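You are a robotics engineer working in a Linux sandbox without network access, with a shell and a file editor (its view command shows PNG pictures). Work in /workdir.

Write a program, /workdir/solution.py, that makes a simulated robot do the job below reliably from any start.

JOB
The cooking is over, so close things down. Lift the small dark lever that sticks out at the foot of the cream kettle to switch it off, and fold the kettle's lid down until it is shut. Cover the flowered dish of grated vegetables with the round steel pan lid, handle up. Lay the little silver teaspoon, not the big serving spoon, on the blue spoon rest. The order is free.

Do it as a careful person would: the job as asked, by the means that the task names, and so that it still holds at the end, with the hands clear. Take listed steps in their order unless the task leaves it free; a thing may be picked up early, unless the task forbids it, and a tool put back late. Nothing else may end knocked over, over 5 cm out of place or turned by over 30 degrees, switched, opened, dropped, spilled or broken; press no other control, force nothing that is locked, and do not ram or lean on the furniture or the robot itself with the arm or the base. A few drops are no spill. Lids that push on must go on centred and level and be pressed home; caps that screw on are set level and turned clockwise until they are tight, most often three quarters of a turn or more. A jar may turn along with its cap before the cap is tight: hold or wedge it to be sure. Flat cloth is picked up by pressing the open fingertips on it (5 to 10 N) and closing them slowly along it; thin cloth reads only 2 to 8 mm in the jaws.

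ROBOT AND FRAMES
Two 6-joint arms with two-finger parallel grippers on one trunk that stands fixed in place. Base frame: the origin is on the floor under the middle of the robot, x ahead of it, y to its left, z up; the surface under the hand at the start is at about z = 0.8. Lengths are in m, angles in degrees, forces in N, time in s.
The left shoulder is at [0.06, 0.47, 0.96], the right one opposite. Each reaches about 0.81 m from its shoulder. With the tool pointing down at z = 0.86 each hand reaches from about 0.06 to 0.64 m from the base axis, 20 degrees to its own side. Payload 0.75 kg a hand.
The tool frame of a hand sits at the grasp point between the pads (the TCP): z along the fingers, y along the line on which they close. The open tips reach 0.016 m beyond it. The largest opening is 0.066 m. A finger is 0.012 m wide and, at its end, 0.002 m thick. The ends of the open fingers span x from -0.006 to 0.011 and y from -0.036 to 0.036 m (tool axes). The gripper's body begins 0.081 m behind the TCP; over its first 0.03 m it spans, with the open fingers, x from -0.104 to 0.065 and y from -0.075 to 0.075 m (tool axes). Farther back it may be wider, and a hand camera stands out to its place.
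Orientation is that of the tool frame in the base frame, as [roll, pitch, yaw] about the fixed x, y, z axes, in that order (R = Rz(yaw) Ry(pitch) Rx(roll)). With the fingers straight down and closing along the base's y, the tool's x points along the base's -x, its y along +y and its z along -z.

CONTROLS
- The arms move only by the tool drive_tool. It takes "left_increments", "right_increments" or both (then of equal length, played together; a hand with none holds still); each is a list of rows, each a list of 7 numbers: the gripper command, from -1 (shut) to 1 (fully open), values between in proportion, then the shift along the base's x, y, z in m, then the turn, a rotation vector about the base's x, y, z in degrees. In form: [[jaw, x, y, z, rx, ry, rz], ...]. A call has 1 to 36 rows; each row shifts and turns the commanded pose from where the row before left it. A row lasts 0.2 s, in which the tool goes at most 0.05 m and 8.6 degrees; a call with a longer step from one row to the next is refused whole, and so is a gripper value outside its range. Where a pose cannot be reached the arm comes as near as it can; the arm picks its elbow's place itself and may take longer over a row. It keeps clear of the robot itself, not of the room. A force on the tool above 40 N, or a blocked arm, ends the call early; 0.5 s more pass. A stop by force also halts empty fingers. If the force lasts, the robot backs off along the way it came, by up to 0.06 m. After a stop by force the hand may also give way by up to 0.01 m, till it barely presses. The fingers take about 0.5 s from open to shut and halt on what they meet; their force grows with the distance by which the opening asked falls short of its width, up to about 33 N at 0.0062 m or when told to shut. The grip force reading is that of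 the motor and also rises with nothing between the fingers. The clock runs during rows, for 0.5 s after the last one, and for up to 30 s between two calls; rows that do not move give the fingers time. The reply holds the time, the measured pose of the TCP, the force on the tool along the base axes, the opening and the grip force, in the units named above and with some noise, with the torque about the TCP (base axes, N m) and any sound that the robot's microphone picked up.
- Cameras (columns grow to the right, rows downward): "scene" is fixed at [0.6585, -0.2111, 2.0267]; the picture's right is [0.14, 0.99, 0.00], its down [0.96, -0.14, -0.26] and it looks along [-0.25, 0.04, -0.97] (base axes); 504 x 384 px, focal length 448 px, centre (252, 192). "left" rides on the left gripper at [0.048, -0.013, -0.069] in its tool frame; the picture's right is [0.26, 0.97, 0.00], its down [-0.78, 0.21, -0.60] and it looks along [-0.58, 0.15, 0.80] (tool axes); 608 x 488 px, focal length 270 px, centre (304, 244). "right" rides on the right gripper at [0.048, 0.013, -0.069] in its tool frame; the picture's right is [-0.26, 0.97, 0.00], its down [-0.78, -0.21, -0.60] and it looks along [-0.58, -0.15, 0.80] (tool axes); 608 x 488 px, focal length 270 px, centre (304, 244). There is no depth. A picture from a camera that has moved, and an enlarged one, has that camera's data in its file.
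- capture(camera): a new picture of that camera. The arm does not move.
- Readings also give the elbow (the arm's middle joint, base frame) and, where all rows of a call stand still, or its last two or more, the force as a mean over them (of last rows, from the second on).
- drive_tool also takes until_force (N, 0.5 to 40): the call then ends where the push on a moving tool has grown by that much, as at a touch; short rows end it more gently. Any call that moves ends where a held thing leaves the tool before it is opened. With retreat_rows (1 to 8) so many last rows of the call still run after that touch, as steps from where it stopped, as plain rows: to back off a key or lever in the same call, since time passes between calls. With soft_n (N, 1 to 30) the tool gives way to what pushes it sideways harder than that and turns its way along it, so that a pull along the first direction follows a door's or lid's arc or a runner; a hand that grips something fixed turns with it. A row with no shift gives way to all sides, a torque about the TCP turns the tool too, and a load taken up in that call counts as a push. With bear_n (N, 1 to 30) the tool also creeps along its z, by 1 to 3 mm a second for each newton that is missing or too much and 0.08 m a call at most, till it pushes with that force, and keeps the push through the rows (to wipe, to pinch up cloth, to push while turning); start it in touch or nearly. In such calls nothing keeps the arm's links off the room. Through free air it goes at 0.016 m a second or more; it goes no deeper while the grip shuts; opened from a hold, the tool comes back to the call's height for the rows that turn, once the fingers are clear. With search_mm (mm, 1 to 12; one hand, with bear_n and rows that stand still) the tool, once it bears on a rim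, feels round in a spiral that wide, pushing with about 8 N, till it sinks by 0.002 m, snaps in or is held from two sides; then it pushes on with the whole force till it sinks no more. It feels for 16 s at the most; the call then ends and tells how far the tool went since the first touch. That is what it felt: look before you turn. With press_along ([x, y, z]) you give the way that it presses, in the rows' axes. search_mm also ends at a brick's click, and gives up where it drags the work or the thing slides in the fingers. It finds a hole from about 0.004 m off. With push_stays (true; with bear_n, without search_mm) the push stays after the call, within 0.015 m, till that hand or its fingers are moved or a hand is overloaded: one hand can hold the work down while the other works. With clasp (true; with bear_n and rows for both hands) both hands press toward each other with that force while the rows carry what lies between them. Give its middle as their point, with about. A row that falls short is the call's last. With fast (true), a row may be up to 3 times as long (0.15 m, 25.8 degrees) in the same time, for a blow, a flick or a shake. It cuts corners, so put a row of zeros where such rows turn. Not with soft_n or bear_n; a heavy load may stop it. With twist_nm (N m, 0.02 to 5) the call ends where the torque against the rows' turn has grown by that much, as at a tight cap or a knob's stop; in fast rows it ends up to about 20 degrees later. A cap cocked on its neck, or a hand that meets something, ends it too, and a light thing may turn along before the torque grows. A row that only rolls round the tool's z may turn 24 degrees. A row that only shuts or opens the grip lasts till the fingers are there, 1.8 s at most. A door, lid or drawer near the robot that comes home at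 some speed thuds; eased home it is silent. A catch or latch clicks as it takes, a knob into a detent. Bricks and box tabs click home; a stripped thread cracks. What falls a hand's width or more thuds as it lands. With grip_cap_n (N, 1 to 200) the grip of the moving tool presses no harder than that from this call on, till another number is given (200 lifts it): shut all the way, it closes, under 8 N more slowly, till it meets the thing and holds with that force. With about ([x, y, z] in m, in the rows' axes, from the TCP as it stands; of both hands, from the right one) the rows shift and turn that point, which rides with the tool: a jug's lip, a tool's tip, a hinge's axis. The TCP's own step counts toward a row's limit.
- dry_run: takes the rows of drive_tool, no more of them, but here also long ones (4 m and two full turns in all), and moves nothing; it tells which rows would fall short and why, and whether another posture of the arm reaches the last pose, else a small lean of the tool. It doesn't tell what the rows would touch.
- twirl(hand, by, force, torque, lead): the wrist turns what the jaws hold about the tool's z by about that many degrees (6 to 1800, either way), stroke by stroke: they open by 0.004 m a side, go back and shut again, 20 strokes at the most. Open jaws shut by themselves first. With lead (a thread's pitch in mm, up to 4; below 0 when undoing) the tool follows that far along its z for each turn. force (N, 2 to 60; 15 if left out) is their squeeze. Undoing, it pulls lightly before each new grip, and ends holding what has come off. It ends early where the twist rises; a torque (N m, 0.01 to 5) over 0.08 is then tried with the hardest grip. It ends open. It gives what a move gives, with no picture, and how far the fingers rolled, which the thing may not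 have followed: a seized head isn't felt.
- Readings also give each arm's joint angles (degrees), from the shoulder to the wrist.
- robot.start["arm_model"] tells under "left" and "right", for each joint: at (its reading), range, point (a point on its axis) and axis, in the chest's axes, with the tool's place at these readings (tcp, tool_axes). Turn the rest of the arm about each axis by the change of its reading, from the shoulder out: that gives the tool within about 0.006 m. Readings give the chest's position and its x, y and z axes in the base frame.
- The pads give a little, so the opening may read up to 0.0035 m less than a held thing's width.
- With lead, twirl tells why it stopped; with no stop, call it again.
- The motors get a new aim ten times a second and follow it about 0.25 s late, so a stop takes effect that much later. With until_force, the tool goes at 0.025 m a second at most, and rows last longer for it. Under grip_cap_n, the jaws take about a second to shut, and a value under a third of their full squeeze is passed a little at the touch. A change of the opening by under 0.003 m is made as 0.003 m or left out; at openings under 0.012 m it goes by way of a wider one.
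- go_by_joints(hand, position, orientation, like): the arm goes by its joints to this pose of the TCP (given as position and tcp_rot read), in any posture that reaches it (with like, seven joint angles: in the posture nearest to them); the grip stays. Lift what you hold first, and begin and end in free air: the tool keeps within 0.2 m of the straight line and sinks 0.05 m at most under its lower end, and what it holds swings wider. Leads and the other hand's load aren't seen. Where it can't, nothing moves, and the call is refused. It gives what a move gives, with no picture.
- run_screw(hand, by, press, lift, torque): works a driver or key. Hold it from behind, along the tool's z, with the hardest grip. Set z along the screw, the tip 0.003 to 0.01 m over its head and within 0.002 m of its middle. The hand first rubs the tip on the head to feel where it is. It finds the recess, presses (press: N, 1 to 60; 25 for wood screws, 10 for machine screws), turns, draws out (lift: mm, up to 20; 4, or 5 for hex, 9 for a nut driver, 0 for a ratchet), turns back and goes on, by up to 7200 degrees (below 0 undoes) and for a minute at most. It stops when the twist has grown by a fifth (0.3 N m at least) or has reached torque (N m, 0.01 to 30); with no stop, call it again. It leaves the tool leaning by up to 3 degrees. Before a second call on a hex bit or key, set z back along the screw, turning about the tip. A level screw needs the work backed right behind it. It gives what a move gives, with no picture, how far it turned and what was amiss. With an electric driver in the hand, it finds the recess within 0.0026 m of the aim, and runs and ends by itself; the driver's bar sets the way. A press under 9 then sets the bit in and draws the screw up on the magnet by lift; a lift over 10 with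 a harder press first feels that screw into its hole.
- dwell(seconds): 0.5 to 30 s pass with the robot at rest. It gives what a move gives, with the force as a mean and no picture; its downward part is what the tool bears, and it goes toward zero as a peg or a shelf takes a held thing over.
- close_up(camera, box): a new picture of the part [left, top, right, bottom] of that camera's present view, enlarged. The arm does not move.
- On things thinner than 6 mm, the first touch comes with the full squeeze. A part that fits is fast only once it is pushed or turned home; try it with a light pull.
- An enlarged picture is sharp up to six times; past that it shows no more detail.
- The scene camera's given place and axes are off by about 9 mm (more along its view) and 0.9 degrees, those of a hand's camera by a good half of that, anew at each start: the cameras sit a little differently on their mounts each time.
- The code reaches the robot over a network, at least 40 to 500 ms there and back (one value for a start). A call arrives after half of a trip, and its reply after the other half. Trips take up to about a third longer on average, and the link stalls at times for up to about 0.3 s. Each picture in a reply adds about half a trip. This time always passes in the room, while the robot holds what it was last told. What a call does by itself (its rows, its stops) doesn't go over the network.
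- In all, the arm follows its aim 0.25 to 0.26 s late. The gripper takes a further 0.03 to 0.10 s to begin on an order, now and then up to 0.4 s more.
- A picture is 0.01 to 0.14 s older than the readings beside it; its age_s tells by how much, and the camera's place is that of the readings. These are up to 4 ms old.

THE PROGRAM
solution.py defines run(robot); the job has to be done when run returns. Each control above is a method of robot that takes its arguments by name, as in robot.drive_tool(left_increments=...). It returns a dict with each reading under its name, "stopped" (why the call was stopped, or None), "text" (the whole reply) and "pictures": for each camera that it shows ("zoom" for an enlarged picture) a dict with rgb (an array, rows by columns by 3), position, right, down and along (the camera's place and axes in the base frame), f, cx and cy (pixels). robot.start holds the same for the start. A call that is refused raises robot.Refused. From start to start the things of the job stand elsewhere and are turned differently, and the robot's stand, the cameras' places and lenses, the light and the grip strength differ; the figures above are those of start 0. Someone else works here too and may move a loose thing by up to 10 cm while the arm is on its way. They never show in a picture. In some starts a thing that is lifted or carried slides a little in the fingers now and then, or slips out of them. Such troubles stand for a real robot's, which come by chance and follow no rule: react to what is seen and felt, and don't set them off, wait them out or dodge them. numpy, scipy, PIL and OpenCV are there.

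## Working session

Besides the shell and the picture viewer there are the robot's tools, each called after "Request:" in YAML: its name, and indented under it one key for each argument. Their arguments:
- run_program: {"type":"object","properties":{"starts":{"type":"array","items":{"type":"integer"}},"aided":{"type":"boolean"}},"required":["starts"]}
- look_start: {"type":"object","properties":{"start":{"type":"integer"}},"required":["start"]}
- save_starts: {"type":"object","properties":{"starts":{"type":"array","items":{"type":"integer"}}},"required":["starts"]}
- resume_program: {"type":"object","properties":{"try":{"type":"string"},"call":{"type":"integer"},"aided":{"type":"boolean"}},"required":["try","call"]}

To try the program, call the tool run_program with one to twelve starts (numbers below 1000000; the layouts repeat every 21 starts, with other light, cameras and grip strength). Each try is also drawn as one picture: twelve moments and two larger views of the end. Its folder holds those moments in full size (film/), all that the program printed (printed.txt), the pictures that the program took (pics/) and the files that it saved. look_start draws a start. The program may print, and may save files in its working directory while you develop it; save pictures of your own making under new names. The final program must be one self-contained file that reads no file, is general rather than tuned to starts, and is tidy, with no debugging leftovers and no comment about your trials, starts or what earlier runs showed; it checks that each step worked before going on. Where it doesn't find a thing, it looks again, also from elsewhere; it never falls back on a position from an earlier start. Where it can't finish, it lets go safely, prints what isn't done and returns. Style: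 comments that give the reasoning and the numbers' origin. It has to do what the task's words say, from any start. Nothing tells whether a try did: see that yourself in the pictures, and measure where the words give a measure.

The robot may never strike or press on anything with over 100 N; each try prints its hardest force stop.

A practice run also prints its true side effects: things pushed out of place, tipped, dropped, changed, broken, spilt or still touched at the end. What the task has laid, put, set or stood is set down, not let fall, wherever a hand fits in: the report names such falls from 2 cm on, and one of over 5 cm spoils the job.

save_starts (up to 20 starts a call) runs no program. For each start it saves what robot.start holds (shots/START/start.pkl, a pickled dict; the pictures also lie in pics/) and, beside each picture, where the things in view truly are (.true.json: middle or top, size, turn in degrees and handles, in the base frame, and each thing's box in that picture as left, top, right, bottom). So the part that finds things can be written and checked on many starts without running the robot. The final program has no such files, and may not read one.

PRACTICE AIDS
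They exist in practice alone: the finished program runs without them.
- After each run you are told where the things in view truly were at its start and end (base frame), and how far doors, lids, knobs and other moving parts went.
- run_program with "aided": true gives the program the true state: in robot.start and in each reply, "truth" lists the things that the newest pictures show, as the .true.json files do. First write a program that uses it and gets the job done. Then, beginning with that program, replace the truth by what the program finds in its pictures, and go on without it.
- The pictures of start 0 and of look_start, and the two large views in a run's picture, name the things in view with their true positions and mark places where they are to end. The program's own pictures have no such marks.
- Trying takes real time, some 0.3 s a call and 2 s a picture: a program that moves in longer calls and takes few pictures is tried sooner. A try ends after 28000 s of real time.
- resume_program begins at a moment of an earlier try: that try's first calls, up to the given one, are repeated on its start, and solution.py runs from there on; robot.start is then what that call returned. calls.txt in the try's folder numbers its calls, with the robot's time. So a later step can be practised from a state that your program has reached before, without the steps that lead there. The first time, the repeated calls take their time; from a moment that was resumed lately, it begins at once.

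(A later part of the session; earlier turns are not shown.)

```bash
cd /workdir && cat dev/src/40_find.py dev/src/42_solid.py
```

```text
# ---------------------------------------------------------------- colours

def hues(view):
    """Brightness, ln(red / green) and ln(green / blue) of each pixel.

    The ratios hardly change with the light.  Wood has about 0.45 and 0.4, steel and white
    china 0 to 0.15 in both, the rest -0.5 and -0.6, the vegetables 0.15 and 1.2.
    """
    red, green, blue = np.moveaxis(blur(view.rgb, 0.6) + 6, -1, 0)
    return np.maximum(np.maximum(red, green), blue), np.log(red / green), np.log(green / blue)


def ramp(values, none, full):
    return np.clip((values - none) / (full - none), 0, 1)


def greyness(view):
    _, warm, _ = hues(view)
    return ramp(warm, 0.4, 0.05) * ramp(warm, -0.4, -0.1)


def blueness(view):
    _, warm, yellow = hues(view)
    return ramp(warm + yellow, 0.3, -0.6)


def yellowness(view):
    _, warm, yellow = hues(view)
    return ramp(yellow - 2 * np.abs(warm), 0.1, 0.6)


def whiteness(view):
    bright, warm, yellow = hues(view)
    return ramp(bright, 80, 130) * ramp(warm, 0.35, 0.18) * ramp(np.abs(yellow), 0.6, 0.35)


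def blackness(view):
    """Black plastic mirrors the counter, which makes it as warm as 0.2."""
    bright, warm, _ = hues(view)
    return ramp(bright, 125, 85) * ramp(np.abs(warm), 0.35, 0.2)


def paleness(view):
    """Pale, bare wood, which has about 0.1 and 0.3."""
    bright, warm, yellow = hues(view)
    return ramp(bright, 90, 140) * ramp(warm, 0.35, 0.2) * ramp(np.abs(yellow - 0.38), 0.3, 0.15)


# ---------------------------------------------------------------- flat things, by their outline

class Sighted:
    """Where a thing is: the middle of its foot, its yaw, and how well it fitted (0 to 1).

    'tilt' is a rotation vector, for a thing that leans on another.
    """

    def __init__(self, place, yaw=0.0, size=1.0, tilt=(0, 0, 0)):
        self.place, self.yaw, self.size, self.tilt = np.array(place, float), float(yaw), size, tilt
        self.score = 0.0

    @property
    def axes(self):
        return turn(self.tilt) @ turn(np.radians(self.yaw) * UP)

    def points(self, own):
        """Points given in the thing's own axes, in the map."""
        return self.place + self.size * np.asarray(own, float) @ self.axes.T

    def pose(self, own):
        """A pose of the hand given in the thing's own axes, in the map."""
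        return pose_of(self.points(own[:3]), self.axes @ hand_axes(own), own[5] + self.yaw)


def climb(score, guess, strides, is_round=False):
    """The best pose near a guess, by score(thing, stride), in ever smaller strides (m).

    A round thing has no yaw to fit; its size is fitted instead, as the map's scale is up
    to 2.5 % off.
    """
    def posed(v):
        place = guess.place + [v[0] / 1000, v[1] / 1000, 0]
        if is_round:
            return Sighted(place, guess.yaw, 1 + 0.03 * np.tanh(v[2] / 3))
        return Sighted(place, guess.yaw + v[2])

    best = np.zeros(3)
    for stride in strides:
        start = best + 700 * stride * np.eye(4, 3, -1)
        best = minimize(lambda v: -score(posed(v), stride), best, method='Nelder-Mead',
                        options=dict(initial_simplex=start, xatol=0.1, fatol=1e-3, maxfev=150)).x
    return posed(best)


class Outline:
    """The rim of a thing that is the same on both sides of its x axis.

    It fits where the measure of its colour is high just inside and low just outside.
    """

    def __init__(self, stations, colour, neck=None, slant=0.0):
        """'stations' are (x, half width, height) from end to end; 'slant' is dz/dy.

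        A thing without a neck is round; else handle and bowl, which meet at x = neck,
        must both fit: the bars of a trivet make good handles.
        """
        side = np.array(stations, float)
        run = np.r_[0, np.cumsum(np.linalg.norm(np.diff(side[:, :2], axis=0), axis=1))]
        even = (np.arange(50) + 0.5) / 50 * run[-1]
        side = np.column_stack([np.interp(even, run, column) for column in side.T])
        normals = np.cross(UP, np.gradient(side, axis=0))
        normals /= np.linalg.norm(normals, axis=1, keepdims=True)
        self.edge = np.vstack([side, side * [1, -1, 1]])
        self.edge[:, 2] += slant * self.edge[:, 1]
        self.normals = np.vstack([normals, normals * [1, -1, 1]])
        self.colour, self.is_round = colour, neck is None
        x = self.edge[:, 0]
        self.parts = np.array([np.isfinite(x)] if self.is_round else [x < neck, x >= neck])

    def pairs(self, width):
        """Points that far inside and outside the rim, but never past the middle line."""
        inward = np.minimum(width, np.abs(self.edge[:, 1:2] / self.normals[:, 1:2]))
        return self.edge - inward * self.normals, self.edge + width * self.normals

    def layers(self, view):
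        return self.colour(view)[..., None]

    def steps(self, inner, outer, seen):
        return np.mean(inner - outer, 0)[:, 0], seen

    def contrast(self, view, layers, thing, width, partly):
        """Mean step across the rim; it falls off where too little of it is in view.

        Steps of three widths make a peak at the best fit, where one would make a plateau.
        """
        points = thing.points([self.pairs(share * width) for share in (0.4, 0.7, 1)])
        points = points.swapaxes(0, 1).reshape(6, -1, 3)
        inner, outer = view.sample(layers, points).reshape(2, 3, len(self.edge), -1)
        steps, seen = self.steps(inner, outer, view.sees(points).all(0))
        if partly:
            return float(np.sum(steps * seen) / max(seen.sum(), 0.25 * len(seen)))
        means = self.parts @ (steps * seen) / np.maximum(self.parts @ (1.0 * seen), 0.6 * self.parts.sum(1))
        return float(np.prod(np.maximum(means, 1e-3)) ** (1 / len(means)))

    def fit(self, view, guess, layers=None, partly=False):
        """The best fit near a guess, scored across up to 0.004 m each way."""
        layers = self.layers(view) if layers is None else layers
        found = climb(lambda thing, width: self.contrast(view, layers, thing, width, partly),
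                      guess, (0.008, 0.004, 0.002), self.is_round)
        found.score = self.contrast(view, layers, found, 0.004, partly)
        return found

    def sift(self, flat):
        return flat[..., 0]

    def search(self, view, centre, reach, count=4, partly=False):
        """The likeliest places, best first, within that reach of a centre at foot height."""
        layers = self.layers(view)
        step, height = 0.002, self.edge[:, 2].mean()
        half = int(np.abs(self.edge[:, :2]).max() / step) + 5
        raster = grid(centre + height * UP, np.add(reach, half * step), step)
        seen = view.sees(raster).astype(np.float32)
        flat = self.sift(view.sample(layers, raster).reshape(seen.shape + (-1,))) * seen
        # What is hidden is filled in from its surroundings, so that it makes no edges.
        flat = blur(np.where(seen > 0, flat, blur(flat, 6) / np.maximum(blur(seen, 6), 0.01)), 0.8)
        yaws = np.arange(0, 1 if self.is_round else 360, 4)
        scores = np.ones((len(yaws),) + tuple(np.array(flat.shape) - 2 * half), np.float32)
        for (which, yaw), part in itertools.product(enumerate(yaws), self.parts):
            kernel = np.zeros((2 * half + 1,) * 2, np.float32)
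            for sign, own in zip((1, -1), self.pairs(0.005)):
                cells = np.int32(np.round(Sighted(np.zeros(3), yaw).points(own[part]) / step)) + half
                np.add.at(kernel, (cells[:, 0], cells[:, 1]), sign)
            scores[which] *= np.maximum(cv2.matchTemplate(flat, kernel, cv2.TM_CCORR), 0)
        found = []
        for _ in range(count):
            which, row, column = np.unravel_index(scores.argmax(), scores.shape)
            guess = Sighted(raster[row + half, column + half] - height * UP, yaws[which])
            found.append(self.fit(view, guess, layers, partly))
            alike = np.abs(wrap(yaws - guess.yaw)) < 30
            scores[alike, max(row - 10, 0):row + 11, max(column - 10, 0):column + 11] = -1
        return sorted(found, key=lambda thing: -thing.score)


class Slender(Outline):
    """A thin steel thing: it must stand out on both sides at once, as no mere edge does.

    Glare turns the wood as grey as steel, so a step in brightness counts as well.
    """

    def layers(self, view):
        bright, warm, yellow = hues(view)
        return np.dstack([self.colour(view), warm / 0.3, yellow / 0.4, np.log(bright) / 0.9])

    def steps(self, inner, outer, seen):
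        unlike = np.tanh(np.linalg.norm((inner - outer)[..., 1:], axis=-1))
        steps = np.mean(np.sqrt(inner[..., 0]) * unlike, 0)
        steps, seen = steps.reshape(2, -1), seen.reshape(2, -1)
        steps = np.where(seen, steps, 0.7 * steps[::-1])
        # The better side counts a little, for a spoon that lies along the counter's edge.
        return np.tile(0.8 * steps.min(0) + 0.2 * steps.max(0), 2), np.tile(seen.any(0), 2)

    def sift(self, flat):
        """Grey that is narrower than 0.04 m, and grey that glitters."""
        grey, light = flat[..., 0].copy(), flat[..., 3].copy()
        disc = cv2.getStructuringElement(cv2.MORPH_ELLIPSE, (21, 21))
        glitter = np.tanh(5 * blur(np.abs(light - cv2.medianBlur(light, 5)), 1.2))
        return cv2.morphologyEx(grey, cv2.MORPH_TOPHAT, disc) + 2 * grey * glitter


def arc(centre, length, width, height, first=180, last=0):
    """Stations along half an ellipse, or part of it."""
    return [(centre + length * np.cos(a), width * np.sin(a), height)
            for a in np.radians(np.linspace(first, last, 25))]


# Shapes as triangulated from pictures, from the middle of each thing's foot; x points to the
# bowl of the spoon and of the rest.  At 0.14 m the outline fits no serving spoon.  The rest
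# has a round bottom and lies tipped by 8 degrees.
SPOON = Slender(arc(-0.066, 0.004, 0.0047, 0.002, 180, 90)
                + [(-0.043, 0.0045, 0.0025), (-0.006, 0.0029, 0.0096), (0.012, 0.0023, 0.013),
                   (0.021, 0.0027, 0.013)] + arc(0.046, 0.0235, 0.0145, 0.0097, 165, 0),
                greyness, neck=0.023)
SPOON_BOWL = np.array([0.046, 0, 0.007])
REST = Outline(arc(-0.086, 0.023, 0.0238, 0.0105, 180, 90) + [(-0.012, 0.0245, 0.0147)]
               + arc(0.05, 0.0595, 0.0475, 0.018, 145, 0), blueness, neck=0.0, slant=0.14)
DISH_RADIUS, DISH_HEIGHT, LID_RADIUS = 0.0875, 0.048, 0.0825
GROOVES = 0.0735             # the radius between the lid's two grooves
ON_DISH = 0.045              # the lid's foot, where the dish's flared wall is as wide as it
DISH = Outline(arc(0, DISH_RADIUS, DISH_RADIUS, DISH_HEIGHT), whiteness)
LID = Outline(arc(0, LID_RADIUS, LID_RADIUS, 0.005), greyness)
KETTLE_BASE = Outline(arc(0, 0.09, 0.09, 0.012), blackness)
# The wooden spoon stands in the pot, so its handle reaches out high above the counter.
STIRRER = Outline(arc(-0.092, 0.008, 0.008, 0.255, 180, 90) + [(0.072, 0.0065, 0.152), (0.1, 0.02, 0.135)],
                  paleness, neck=-0.02)
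STRAP = np.array([(x, 0, np.interp(abs(x), [0.025, 0.047], [0.033, 0.012]))
                  for x in np.linspace(-0.055, 0.055, 45)])


def strap_direction(view, lid):
    """(yaw, strength) of the lid's strap handle: a line of sharp edges on smooth steel."""
    size = view.focal * 0.001 / np.linalg.norm(lid.place - view.place)
    light = np.log(hues(view)[0] + 15)
    sharp = np.abs(blur(light, 0.6 * size) - blur(light, 2.5 * size))
    sharp = np.minimum(sharp / 0.15, 1) * ramp(yellowness(view), 0.3, 0)
    strip = STRAP + np.linspace(-0.005, 0.005, 7)[:, None, None] * [0, 1, 0]
    yaws = np.arange(0, 180)
    points = np.array([Sighted(lid.place, yaw, 1, lid.tilt).points(strip).reshape(-1, 3) for yaw in yaws])
    seen = view.sees(points)
    strengths = np.sum(view.sample(sharp, points) * seen, 1) / np.maximum(seen.sum(1), 100)
    return yaws[strengths.argmax()], strengths.max() - np.median(strengths)


def fit_grooves(view, guess, reach):
    """The lid near a guess, by the two dark grooves near its rim, which show on any ground."""
    light = np.log(view.rgb.max(-1) + 15)
    rings = np.vstack([circle(0.005 * UP, GROOVES + off, 60) for off in (-0.0042, -0.002, 0, 0.002, 0.0042)])
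    places, lids = grid(guess.place, reach, 0.001).reshape(-1, 3), []
    for size in np.linspace(0.98, 1.02, 5):
        points = places[:, None] + Sighted(np.zeros(3), 0, size, guess.tilt).points(rings)
        seen = view.sees(points).reshape(-1, 5, 60).all(1)
        tones = view.sample(light, points).reshape(-1, 5, 60)
        depths = np.tanh((np.minimum(tones[:, :-2:2], tones[:, 2::2]) - tones[:, 1::2]) / 0.1).mean(1)
        scores = np.sum(np.maximum(depths, -0.25) * seen, 1) / np.maximum(seen.sum(1), 20)
        lids.append(Sighted(places[scores.argmax()], guess.yaw, size, guess.tilt))
        lids[-1].score = scores.max()
    return best_of(lids, -1)


def dark_rings(view, centre, reach, count):
    """Middles of the likeliest rings of thin dark lines that are as wide as the lid's grooves."""
    step, half = 0.001, 80
    raster = grid(centre + 0.02 * UP, np.add(reach, half * step), step)
    light = blur(view.sample(np.log(view.rgb.max(-1) + 15), raster), 0.8)
    seen = cv2.erode(np.float32(view.sees(raster)), np.ones((7, 7)))
    x, y = np.mgrid[-half:half + 1, -half:half + 1] * step
    ring, way = np.abs(np.hypot(x, y) - GROOVES) < 0.004, np.degrees(np.arctan2(y, x))
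    scores = 0
    for across in np.arange(0, 180, 22.5):
        sides = [cv2.warpAffine(light, np.c_[np.eye(2), side * heading(across)[1::-1]], light.shape[::-1])
                 for side in (-2.1, 2.1)]
        lines = seen * np.tanh(np.maximum(np.minimum(*sides) - light, 0) / 0.04)
        sector = np.float32(ring & (np.abs(wrap(way - across, 180)) < 11.25))
        # By their roots the sectors count only together: the grain's lines all run one way.
        scores = scores + np.sqrt(np.maximum(cv2.matchTemplate(lines, sector, cv2.TM_CCORR), 0))
    for _ in range(count):
        row, column = np.unravel_index(scores.argmax(), scores.shape)
        yield raster[row + half, column + half]
        scores[max(row - 20, 0):row + 21, max(column - 20, 0):column + 21] = 0


def lid_rests(view, middle, dish):
    """How a lid whose middle shows at that point may lie: on the counter or on the dish."""
    def at(height, tilt=(0, 0, 0)):
        return Sighted(view.on_level(view.project(middle), TOP + height + 0.005) - 0.005 * UP, tilt=tilt)

    off = gap(middle, dish.place) if dish else np.inf
    if off > 0.11:
        yield at(0)
    if off < 0.1:
        yield at(np.interp(off, [0.01, 0.05], [ON_DISH, DISH_HEIGHT]))
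    if 0.085 < off < DISH_RADIUS + LID_RADIUS:
        # It leans on the rim, and touches the counter 0.075 m from its middle.
        tilt = np.arctan(DISH_HEIGHT / (off - DISH_RADIUS + 0.07))
        yield at(0.075 * np.sin(tilt), tilt * heading(bearing(middle - dish.place) + 90))


def share(view, measure, thing, radius, own_centre):
    """Mean of a measure over what is in view of a level disc on a thing."""
    points = thing.points(np.vstack([circle(np.array(own_centre), radius * r, 30) for r in (0.3, 0.6, 0.9)]))
    seen = view.sees(points)
    return float(np.sum(view.sample(measure, points) * seen) / max(seen.sum(), 10))


def best_of(things, least):
    """The thing with the best score, or None if that is under the least that will do."""
    best = max(things, key=lambda thing: thing.score)
    return best if best.score >= least else None


def find_spoon(view, centre, reach):
    """The teaspoon scores 0.5 or more.

    Bars and cords fit its outline half as well, but they have no bowl that is all steel
    (greyness 0.9 or more) and has a highlight (175 or more, 1.7 times its middle tone).
    """
    bright, grey = hues(view)[0], greyness(view)
    bowl = np.vstack([circle(SPOON_BOWL, r, 30) for r in (0.003, 0.006, 0.009, 0.011)])
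    found = SPOON.search(view, centre, reach, 8)
    for spoon in found:
        tone, highlight = np.percentile(view.sample(bright, spoon.points(bowl)), [50, 95]) + 1
        spoon.score *= (ramp(view.sample(grey, spoon.points(bowl)).mean(), 0.45, 0.8)
                        * ramp(highlight, 80, 140) * ramp(highlight / tone, 1.15, 1.5))
    return best_of(found, 0.38)


def find_rest(view, centre, reach):
    return best_of(REST.search(view, centre, reach, 2), 0.55)


def find_stirrer(view, centre, reach):
    return best_of(STIRRER.search(view, centre, reach), 0.4)


def find_dish(view, centre, reach):
    """Of the white dishes, the one with the yellow shreds in it."""
    found, yellow = DISH.search(view, centre, reach), yellowness(view)
    for dish in found:
        dish.score *= ramp(share(view, yellow, dish, 0.04, (0, 0, 0.025)), 0.1, 0.5)
    return best_of(found, 0.55)


def is_raised(lid):
    return lid.place[2] > TOP + 0.01


def find_dish_under(view, lid, last, margin):
    """The dish near its last place, by as much of its rim as a lid over it leaves in view."""
    view = view.without(lid.points(circle(0.005 * UP, LID_RADIUS + margin)))
    return (best_of([DISH.fit(view, last, partly=True)], 0.8)
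            or best_of(DISH.search(view, last.place, 0.11, 3, partly=True), 0.6))


def find_lid(view, centre, reach, dish):
    """The grooved disc with a strap across it; its yaw is that of the strap.

    The grooves fit with 0.25 or more, 0.1 if the lid leans and mirrors only the dark; the
    strap stands out by 0.25 or more.  The pot's rings fit as well, but have no strap (0.08).
    """
    # On the counter its outline leads to it best, on the white dish only its grooves do.
    middles = [disc.place + 0.005 * UP for disc in LID.search(view, centre, reach)]
    middles += dark_rings(view, centre, reach, 8)
    found = [fit_grooves(view, guess, 0.008) for middle in middles for guess in lid_rests(view, middle, dish)]
    for lid in found:
        lid.yaw, strength = strap_direction(view, lid)
        lid.score = np.sqrt(max(lid.score + 0.1, 0) * strength)
    return best_of(found, 0.2)


# ---------------------------------------------------------------- solids, as points on their surface

def lathe(*profile, spacing=0.005):
    """A round body with this profile of (radius, height)."""
    rings = []
    for a, b in zip(np.array(profile), np.array(profile)[1:]):
        for radius, z in np.linspace(a, b, int(np.linalg.norm(b - a) / spacing) + 2):
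            rings.append(circle(z * UP, radius, int(2 * np.pi * radius / spacing) + 1))
    return np.vstack(rings)


def rod(a, b, radius):
    """A rod with round ends."""
    way = np.subtract(b, a)
    length = np.linalg.norm(way)
    tube = lathe((0, -radius), (0.7 * radius, -0.7 * radius), (radius, 0), (radius, length),
                 (0.7 * radius, length + 0.7 * radius), (0, length + radius))
    tilt = np.arccos(way[2] / length) * heading(bearing(way) + 90)
    return a + tube @ turn(tilt).T


def block(low, high, spacing=0.005):
    lines = [np.linspace(a, b, int((b - a) / spacing) + 2) for a, b in zip(low, high)]
    points = np.array(list(itertools.product(*lines)))
    return points[np.any((points == low) | (points == high), 1)]


def filled(outline):
    return np.vstack([outline.edge * [1, part, 1] for part in np.linspace(0, 1, 10)])


SOLIDS = {
    'spoon': SPOON.edge,
    'rest': filled(REST),
    'dish': lathe((0.045, 0), (DISH_RADIUS, 0.05), (0, 0.05)),
    'stirrer': rod([-0.098, 0, 0.258], [0.1, 0, 0.135], 0.015),
    'lid': np.vstack([lathe((LID_RADIUS, 0), (LID_RADIUS, 0.005), (0, 0.015)), STRAP]),
}
# The gripper within the task's bounds: the fingers' rail, a camera block on either side of
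# it and the motors up to the wrist, in the tool's axes.
GRIPPER_PARTS = [block((-0.035, -0.075, -0.111), (0.035, 0.075, -0.081), 0.012),
                 block((-0.104, -0.027, -0.127), (-0.035, 0.027, -0.081), 0.012),
                 block((0.035, -0.008, -0.111), (0.065, 0.034, -0.064), 0.012),
                 lathe((0.04, -0.111), (0.04, -0.24), (0, -0.245), spacing=0.018)]
GRIPPER = np.vstack(GRIPPER_PARTS)
FOREARM_RADIUS = 0.045


def fingers(opening):
    """The fingers are wedges, as in finger_edges."""
    return np.array([(x, side * (opening / 2 + y), TIP[2] - back)
                     for back in np.arange(0, 0.09, 0.006) for side in (-1, 1)
                     for x in np.linspace(-0.0006 - 0.36 * back, 0.0092 + 0.203 * back, 3)
                     for y in (0, min(0.0024 + 0.43 * back, 0.035))])


def hand_solid(opening):
    """The whole hand, from its tips."""
    return np.vstack([fingers(opening), GRIPPER]) - TIP
```

```bash
cd /workdir && cat dev/src/45_kettle.py dev/src/50_job.py
```

```text
# ---------------------------------------------------------------- the kettle

# The kettle as triangulated from pictures: from the middle of its foot, x to the spout.
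LEVER_BEARING = 120
LAMP = 0.109 * heading(LEVER_BEARING) + 0.033 * UP      # in the middle of the lever's paddle
LEVER = np.vstack([block((0.098, -0.013, 0.026), (0.124, 0.013, 0.033)),
                   block((0.078, -0.004, 0.031), (0.098, 0.004, 0.037))]
                  ) @ turn(np.radians(LEVER_BEARING) * UP).T
HINGE = np.array([-0.062, 0.0, 0.215])
WIDE_OPEN = 82
BASE = lathe((0.0895, 0), (0.0895, 0.022), (0.078, 0.027))
BODY = lathe((0.078, 0.027), (0.061, 0.212))
MOUTH = np.vstack([lathe((0.061, 0.212), (0, 0.212)), rod([0.05, 0, 0.2], [0.078, 0, 0.206], 0.007)])
GRIP_LINE = [(-0.075, 0, 0.06), (-0.114, 0, 0.06), (-0.129, 0, 0.08), (-0.124, 0, 0.17),
             (-0.105, 0, 0.195), (-0.065, 0, 0.198)]
GRIP = [rod(a, b, 0.011) for a, b in zip(GRIP_LINE, GRIP_LINE[1:])]
FLAP = lathe((0, 0.213), (0.06, 0.213), (0.06, 0.219), (0, 0.226))
FLAP = FLAP[FLAP[:, 0] < 0.048]
KNOB = lathe((0.004, 0.225), (0.011, 0.237), (0, 0.244)) + [0.013, 0, 0]


def swung(points, angle):
    """Points of the shut kettle lid, with the lid open by that angle."""
    return HINGE + (points - HINGE) @ turn([0, -np.radians(angle), 0]).T


def kettle_parts(is_open):
    """The kettle's convex parts from the bottom up, each with its colour.

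    The mouth is black, steel or white with steam, so any grey will do there.
    """
    black, cream, grey = np.eye(3)
    lid = [(swung(part, WIDE_OPEN * is_open), black if is_open else grey) for part in (FLAP, KNOB)]
    return ([(BASE, black), (LEVER, black), (BODY, cream), (MOUTH, grey)]
            + [(part, black) for part in GRIP] + lid)


def colour_sums(view, layers, kettle, parts):
    """For black, cream and grey: the pixels of the kettle's drawing, and that layer's sum over them."""
    hulls = [(view.project(kettle.points(part)), colour) for part, colour in parts]
    every = np.vstack([hull for hull, _ in hulls])
    low = np.clip(np.int32(every.min(0)) - 1, 0, np.array(layers.shape[1::-1]) - 2)
    high = np.maximum(np.int32(every.max(0)), low) + 2
    window = layers[low[1]:high[1], low[0]:high[0]]
    drawing = np.zeros(window.shape, np.uint8)
    for hull, colour in hulls:
        cv2.fillConvexPoly(drawing, cv2.convexHull(np.int32(16 * (hull - low))), colour, shift=4)
    return np.array(cv2.sumElems(drawing)[:3]), np.array(cv2.sumElems(drawing * window)[:3])


def kettle_match(view, layers, parts, kettle, _stride=None):
    """The area that has the drawing's colour less that which has not, against a kettle's 0.035 m2."""
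    pixel = np.linalg.norm(view.place - kettle.place) / view.focal
    return colour_sums(view, layers, kettle, parts)[1] @ [1, 1, 0.5] * pixel ** 2 / 0.035


def corners(parts):
    """The parts with only as many of their points as a drawing needs."""
    ways = lathe(*[(0.012 * np.sin(a), 0.012 * np.cos(a)) for a in np.linspace(0, np.pi, 5)])
    ways = np.vstack([ways, circle(0.3 * UP, 1, 24), circle(-0.3 * UP, 1, 24)])
    return [(part[np.unique(np.argmax(part @ ways.T, 0))], colour) for part, colour in parts]


def knob_shows(view, kettle):
    """Whether the lid's knob is where the shut lid has it: a dark ring round a lighter top."""
    light = np.log(view.rgb.max(-1) + 15)
    rings = np.array([circle(np.zeros(3), radius, 24) for radius in (0.006, 0.011, 0.0125, 0.018)])
    depths = []
    for place in grid(kettle.points([0.013, 0, 0.237]), 0.008, 0.001).reshape(-1, 3):
        top, *ring, lid = view.sample(light, place + rings)
        depths.append(np.mean(np.tanh((np.minimum(top, lid) - np.min(ring, 0)) / 0.15)))
    mark('knob', depth=max(depths))  # DEV
    return max(depths) > 0.42                          # shut gives 0.55 to 1, open about 0


def find_kettle(view, centre, reach, maybe_shut):
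    """The kettle; 'is_open' tells of its lid, which rests wide open or shut.

    Its black and its cream parts must both fit.  The worse of the two scores 0.5 or more on
    the kettle, and 0.1 at most on anything else on the counter.
    """
    layers = (2 * np.dstack([blackness(view), whiteness(view), greyness(view)]) - 1) * view.free[..., None]
    guesses = [Sighted(base.place, yaw) for base in KETTLE_BASE.search(view, centre, reach, 5)
               for yaw in range(0, 360, 12)]
    for is_open in (False, True) if maybe_shut else (True,):
        parts = corners(kettle_parts(is_open))
        match = functools.partial(kettle_match, view, layers, parts)
        kettle = climb(match, max(guesses, key=match), (0.008, 0.003))
        drawn, sums = colour_sums(view, layers, kettle, parts)
        kettle.score, kettle.is_open = min(sums[:2] / np.maximum(drawn[:2], 1)), is_open
        if is_open or knob_shows(view, kettle):
            return best_of([kettle], 0.25)


def find_lamp(view, kettle):
    """Where the lever's lamp shines, or None: it is 100 or more brighter than all round it."""
    raster = grid(kettle.points(LAMP), 0.03, 0.0005)
    light = view.sample(view.rgb[..., 2], raster) * view.sees(raster)
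    ring = cv2.circle(np.zeros((41, 41), np.uint8), (20, 20), 18, 1, 2)
    dot = (blur(light, 2.5) - cv2.dilate(blur(light, 1), ring))[24:-24, 24:-24]
    mark('lamp', dot=dot.max(), view=view)  # DEV
    if dot.max() < 50:
        return None
    return raster[24:-24, 24:-24][dot > 0.7 * dot.max()].mean(0)


# ---------------------------------------------------------------- the workplace

# The part of the counter that the right arm can work on, and a pose from which the arm
# hides none of it from the scene camera.
MIDDLE, EXTENT = np.array([0.52, -0.22, TOP]), (0.34, 0.52)
ASIDE = hand_pose([0.2, -0.7, 1.08], -45)
STAND = block((0.13, -0.6, 0.83), (0.17, 0.4, 0.835), 0.01)      # front edge of the robot's table
WIDE = 0.04                                  # clearance beyond which more does not count
ROOMY = 0.025                                # clearance that is wanted on the way
LOADED_ROOM = 0.014                          # less with a load, which is carried low
OFF_EDGE = 0.05                              # how far in from the counter's edge a load is carried
NEEDED = ('kettle', 'dish', 'lid', 'rest', 'spoon')
# Over the emptier end of the counter; between them every joint turns by 15 degrees or more.
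POSTURES = (hand_pose([0.33, -0.56, 0.97], 10, 5), hand_pose([0.40, -0.42, 0.94], -70, 20, 0),
            hand_pose([0.36, -0.42, 0.93], 75, 15, 0), hand_pose([0.30, -0.25, 0.97], 40, 15))
# Where the hand camera looks for what the scene camera has missed.  All but the last are at
# the counter's front edge, clear of the tall kettle, which may be the missing thing.
LOOKOUTS = [hand_pose([x, y, z], yaw) for x, y, z, yaw in (
    (0.22, -0.45, 1.1, 0), (0.22, -0.24, 0.98, 10), (0.22, -0.06, 0.98, 30), (0.48, -0.3, 1.0, 30))]


def looked_at(pose):
    """The middle of what the camera of an upright hand sees of the counter."""
    return at_height(pose, TOP) + 0.08 * heading(pose[5])


def front_edge(view):
    """The x at which the counter begins: the first row of a raster that is half wood."""
    raster = grid(MIDDLE, (0.4, 0.3), 0.003)
    return raster[np.argmax(view.sample(wood(view), raster).mean(1) > 0.5), 0, 0]


def find_clutter(view, solids):
    """Points on whatever stands on the counter besides the known solids.

    One picture tells no heights.  Small things (a sponge) are taken as 0.035 m high,
    large ones (the hob) as 0.09 m, which is what they measure from the side.
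    """
    step = 0.005
    raster = grid(MIDDLE + 0.01 * UP, np.add(EXTENT, 0.05), step)
    bare = np.uint8(view.sample(wood(view), raster) > 0.3)
    # The counter begins at its front edge; before that lies the floor.
    counter = np.zeros_like(bare)
    boards = cv2.findNonZero(cv2.morphologyEx(bare, cv2.MORPH_OPEN, np.ones((7, 7))))
    if boards is not None:
        cv2.fillConvexPoly(counter, cv2.convexHull(np.vstack([boards, boards + [0, len(bare)]])), 1)
    other = cv2.erode(counter, np.ones((3, 3))) & (1 - bare) & view.without(*solids).sees(raster)
    other = cv2.morphologyEx(other, cv2.MORPH_OPEN, np.ones((5, 5)))
    count, labels = cv2.connectedComponents(other)
    warm, heights = view.sample(hues(view)[1], raster), np.zeros(other.shape)
    for label in range(1, count):
        blob = np.uint8(labels == label)
        wider = cv2.dilate(blob, np.ones((5, 5))) > 0
        # Glare also greys the wood, but it fades out gently, where a thing has an edge.
        if np.percentile(warm[wider & (blob == 0)], 75) - np.median(warm[blob > 0]) > 0.2:
            if blob.sum() * step ** 2 < 0.012:
                heights[blob > 0] = 0.035
            else:
                heights[cv2.dilate(blob, np.ones((9, 9))) > 0] = 0.09        # knobs stand out by 0.02 m
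    levels = (0.005, 0.02, 0.035, 0.055, 0.075, 0.09)
    return np.vstack([raster[heights >= z] + (z - 0.01) * UP for z in levels])


def roomiest(options, rooms, enough, least=0.003):
    """The first option with enough room, else the roomiest; rooms(option) yields its clearances."""
    best = None
    for option in options:
        found = enough
        for room in rooms(option):
            found = min(found, room)
            if found <= least:
                break
        else:
            best, least = option, found
            if least >= enough:
                break
    if best is None:
        raise Trouble('the hand finds no room')
    mark('room', room=float(least))  # DEV
    return best


class Workplace:
    """What is where, and how the hand gets about without touching it."""

    def __init__(self, robot):
        self.robot = robot
        self.arm = Arm(robot)
        self.things = {}
        self.clutter = np.zeros((0, 3))
        self.load = np.zeros((0, 3))          # the carried thing, from the tips in tool axes
        self.way_back = []                    # poses by which it can be put down again
        self.map = self.view = self.edge = None
        self.missing = set(NEEDED)
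        self.lever_lifted = self.flap_pushed = False
        self.attempt = 0                      # how often the present step has been tried before

    # -- keeping clear

    def solids(self, *but):
        """The convex parts of all things but the named ones."""
        return [thing.points(part) for name, thing in self.things.items() if name not in but
                for part in ([SOLIDS[name]] if name != 'kettle' else
                             [part for part, _ in kettle_parts(thing.is_open)])]

    def obstacles(self, *but):
        return cKDTree(np.vstack([self.arm.in_map(STAND), self.clutter] + self.solids(*but)))

    def room(self, poses, obstacles, ends=(), opening=None, load=None):
        """How far hand, load and forearm stay from the obstacles on a way; -1 if out of reach.

        Close to 'ends', poses at which a way has to begin or end, it can't be much roomier
        than they are; that is not held against it.
        """
        arm, rows = self.arm, between([poses[0], *poses], 0.075)
        route = arm.route(rows)
        if route is None:
            return -1.0
        solid = np.vstack([hand_solid(arm.opening if opening is None else opening),
                           self.load if load is None else load])
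        least = WIDE
        for pose, joints in zip(rows, route):
            axes, (elbow, wrist) = hand_axes(pose), np.degrees(joints[[2, 4]])
            room = min(obstacles.query(pose[:3] + solid @ axes.T, distance_upper_bound=WIDE)[0].min(),
                       obstacles.query(np.linspace(*arm.bones(joints)[1:], 8))[0].min() - FOREARM_RADIUS,
                       # The counter's height is known twice as well as the obstacles' places.
                       2 * ((GRIPPER - TIP) @ axes[2] + pose[2] - TOP).min(),
                       # A straight elbow or wrist can't follow, and an elbow folded to 165
                       # degrees brings the hand to the robot's body; both count as a lack of room.
                       (elbow - 25) / 1600, (wrist - 5) / 700, (158 - elbow) / 700)
            if all(room < there - 0.004 + 0.2 * np.linalg.norm((pose - end) * ([1] * 3 + [0.002] * 3))
                   for end, there in ends):
                least = min(least, room)
        return least

    def way(self, start, goal, obstacles, **hand):
        """The shortest way between two poses that is roomy, else the roomiest."""
        ends = [(pose, self.room([pose], obstacles, **hand)) for pose in (start, goal)]
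        if ends[1][1] == -1:
            raise Trouble('the place is out of reach')
        # It may leave either end upward, toward the shoulder or away from it.
        stops = [shifted(pose, rise * UP + inward * heading(bearing(self.arm.chain.shoulder - pose[:3])))
                 for pose in (start, goal)
                 for rise in (0, 0.025, 0.08, 0.2) for inward in (0, 0.08, 0.16, -0.06)]
        last, loaded = len(stops) // 2, len(hand.get('load', self.load)) > 0
        if loaded:
            # A long load may have to pass a narrow place first and turn afterwards.
            stops += [np.r_[stop[:3], start[3:]] for stop in stops[last:last + 8]]

        @functools.lru_cache(None)
        def leg(a, b):
            return self.room([stops[a], stops[b]], obstacles, ends, **hand)

        def rooms(pair):
            if loaded:
                # What slips from the fingers should neither fall far nor off the counter.
                rise = max(stops[i][2] for i in pair) - max(start[2], goal[2])
                outside = min(start[0], goal[0], self.edge + OFF_EDGE) - min(stops[i][0] for i in pair)
                yield max(0.0155 - 0.05 * rise - 0.3 * max(outside, 0), 0.0055)
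            yield from (leg(0, pair[0]), leg(pair[1], last))
            yield leg(*pair)

        def length(pair):
            places = np.array([stops[i][:3] for i in (0, *pair, last)]) * [1, 1, 3]
            return np.linalg.norm(np.diff(places, axis=0), axis=1).sum()

        pairs = sorted(itertools.product(range(last), range(last, len(stops))), key=length)
        a, b = roomiest(pairs, rooms, LOADED_ROOM if loaded else ROOMY, 0.005)
        return [stops[i] for i in dict.fromkeys((a, b, last)) if i]

    def travel(self, goal, but=(), speed=0.15, within=None):
        self.arm.move(*self.way(self.arm.pose, goal, self.obstacles(*but)), speed=speed, within=within)

    def visit(self, goal):
        """Whether the hand got to a pose that can be done without."""
        try:
            self.travel(goal)
        except Trouble:
            return False
        return True

    # -- looking

    def from_above(self, centre, reach, detail=0.0008):
        """The scene camera's view, with what the arm hides masked out."""
        shoulder, elbow, wrist = self.arm.bones(self.arm.joints)
        tip, axes = self.arm.placed(self.arm.joints)
        hand = [tip + (part - TIP) @ axes.T for part in GRIPPER_PARTS + [fingers(self.arm.opening)]]
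        limbs = [rod(a, b, FOREARM_RADIUS + 0.01) for a, b in ((shoulder, elbow), (elbow, wrist))]
        return scene_view(self.robot, centre, reach, detail).without(*hand, *limbs)

    def find(self, names, view, centre, reach):
        """Look for these things in a view, and strike those that it shows off the missing ones."""
        things = self.things
        finders = {'kettle': lambda: find_kettle(view, centre, reach, maybe_shut=self.flap_pushed),
                   'dish': lambda: find_dish(view, centre, reach),
                   'stirrer': lambda: find_stirrer(view, centre, reach),
                   'lid': lambda: find_lid(self.under_stirrer(view), centre, reach, things.get('dish')),
                   'rest': lambda: find_rest(view, centre, reach),
                   'spoon': lambda: find_spoon(self.open_ground(view), centre, reach)}
        for name, finder in finders.items():
            self.enter(name, name in names and finder())
        if 'dish' in names and 'lid' not in self.missing and is_raised(things['lid']):
            # A centred lid leaves only 0.005 m of the rim, so the mask must not be wider than the lid.
            self.enter('dish', find_dish_under(view, things['lid'], things['dish'], -0.003))

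    def enter(self, name, found):
        # Before the counter's edge there are only the floor and the robot's table.
        if found and found.place[0] > self.edge - 0.01:
            self.things[name] = found
            self.missing.discard(name)

    def under_stirrer(self, view):
        """The view without the wooden spoon, whose handle reaches out over the lid."""
        stirrer = self.things.get('stirrer')
        return view.without(stirrer.points(SOLIDS['stirrer'] * [1, 0.7, 1])) if stirrer else view

    def open_ground(self, view):
        """The view without what kettle, dish and lid hide, and what is beyond the arm's 0.81 m."""
        ground = grid(MIDDLE, np.add(EXTENT, 0.08), 0.02).reshape(-1, 3)
        ground = ground[(np.linalg.norm(ground - self.arm.chain.shoulder, axis=1) < 0.81)
                        & ((ground - view.place) @ view.axes[:, 2] > 0.05)]
        view = view.without(*self.solids('spoon', 'rest', 'stirrer', *self.missing))
        view.free -= view.without(ground).free
        return view

    def survey(self):
        """With the arm aside, find all things from above."""
        view = self.view = scene_view(self.robot, MIDDLE, EXTENT, 0.0011)
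        if self.map is None:
            self.map, self.edge = CounterMap([view], MIDDLE, np.add(EXTENT, 0.06)), front_edge(view)
        self.missing = set(NEEDED)
        self.find(self.missing | {'stirrer'}, view, MIDDLE, EXTENT)
        self.clutter = find_clutter(view, self.solids('stirrer'))
        mark('survey', view=view, things=copy.deepcopy(self.things), missing=set(self.missing), errors=self.arm.errors)  # DEV

    def seek(self):
        """Look for the missing things with the hand camera, from one place after another."""
        if self.missing:
            self.arm.set_opening(FULL_OPENING)
        for pose in LOOKOUTS:
            if not self.missing or 'kettle' in self.missing and pose is LOOKOUTS[-1]:
                break
            if self.visit(pose):
                self.look()
                view = self.arm.picture(zoom=1.9)              # the most that four close-ups give
                self.find(self.missing.copy(), view, looked_at(pose), 0.25)
                mark('seek', view=view, things=copy.deepcopy(self.things), missing=set(self.missing))  # DEV
                self.clutter = find_clutter(self.view, self.solids('stirrer'))

    def place_view(self, joints, view):
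        """Refine the calibration with a hand camera's view; returns it at its best pose."""
        arm = self.arm
        known = len(arm.sightings)
        # Uncalibrated, the camera may be 8 degrees and 0.07 m off; each sighting narrows that.
        tilt, shift = (8, 0.07) if known == 0 else (4, 0.03) if known < 3 else (0, 0)
        match, seen, information = self.map.locate(view.moved(*arm.camera(joints)), tilt, shift)
        # A true match correlates at 0.7 to 0.95, a false one under 0.6.
        mark('match', match=float(match))  # DEV
        if match > 0.7:
            arm.learn(joints, seen, information)
        return view.moved(*arm.camera(joints))

    def look(self):
        return self.place_view(self.arm.joints, self.arm.picture())

    def over_map(self, pose):
        """The pose, moved inward till the scene camera sees the ground that the hand's does.

        It keeps room for one more step, as the uncalibrated arm may be that far off.
        """
        obstacles, step = self.obstacles(), np.array([0, 0.03, 0.003])
        while (self.view.sees(circle(looked_at(pose), 0.15)).mean() < 0.9
               and self.room([shifted(pose, step), shifted(pose, 2 * step)], obstacles) > 0.9 * WIDE):
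            pose = shifted(pose, step)
        return pose

    def calibrate(self):
        """Look at the counter from unlike postures, till three or more views match the map."""
        arm = self.arm
        for nudge in ([0, 0, 0], [0.02, -0.05, 0.03], [-0.03, 0.03, 0.05]):
            shots = []
            for pose in POSTURES:
                if self.visit(self.over_map(shifted(pose, nudge))):
                    shots.append((arm.joints, arm.picture()))
            if len(shots) > 1 and not arm.sightings:
                views = [view for _, view in shots]
                arm.mount = find_mount(views, arm.lens, arm.opening)
                arm.gains = arm.gains * light_gains(*views)
            for shot in shots:
                self.place_view(*shot)
            if len(arm.sightings) >= 3:
                return
        raise Trouble('the hand camera does not find its place over the counter')
```

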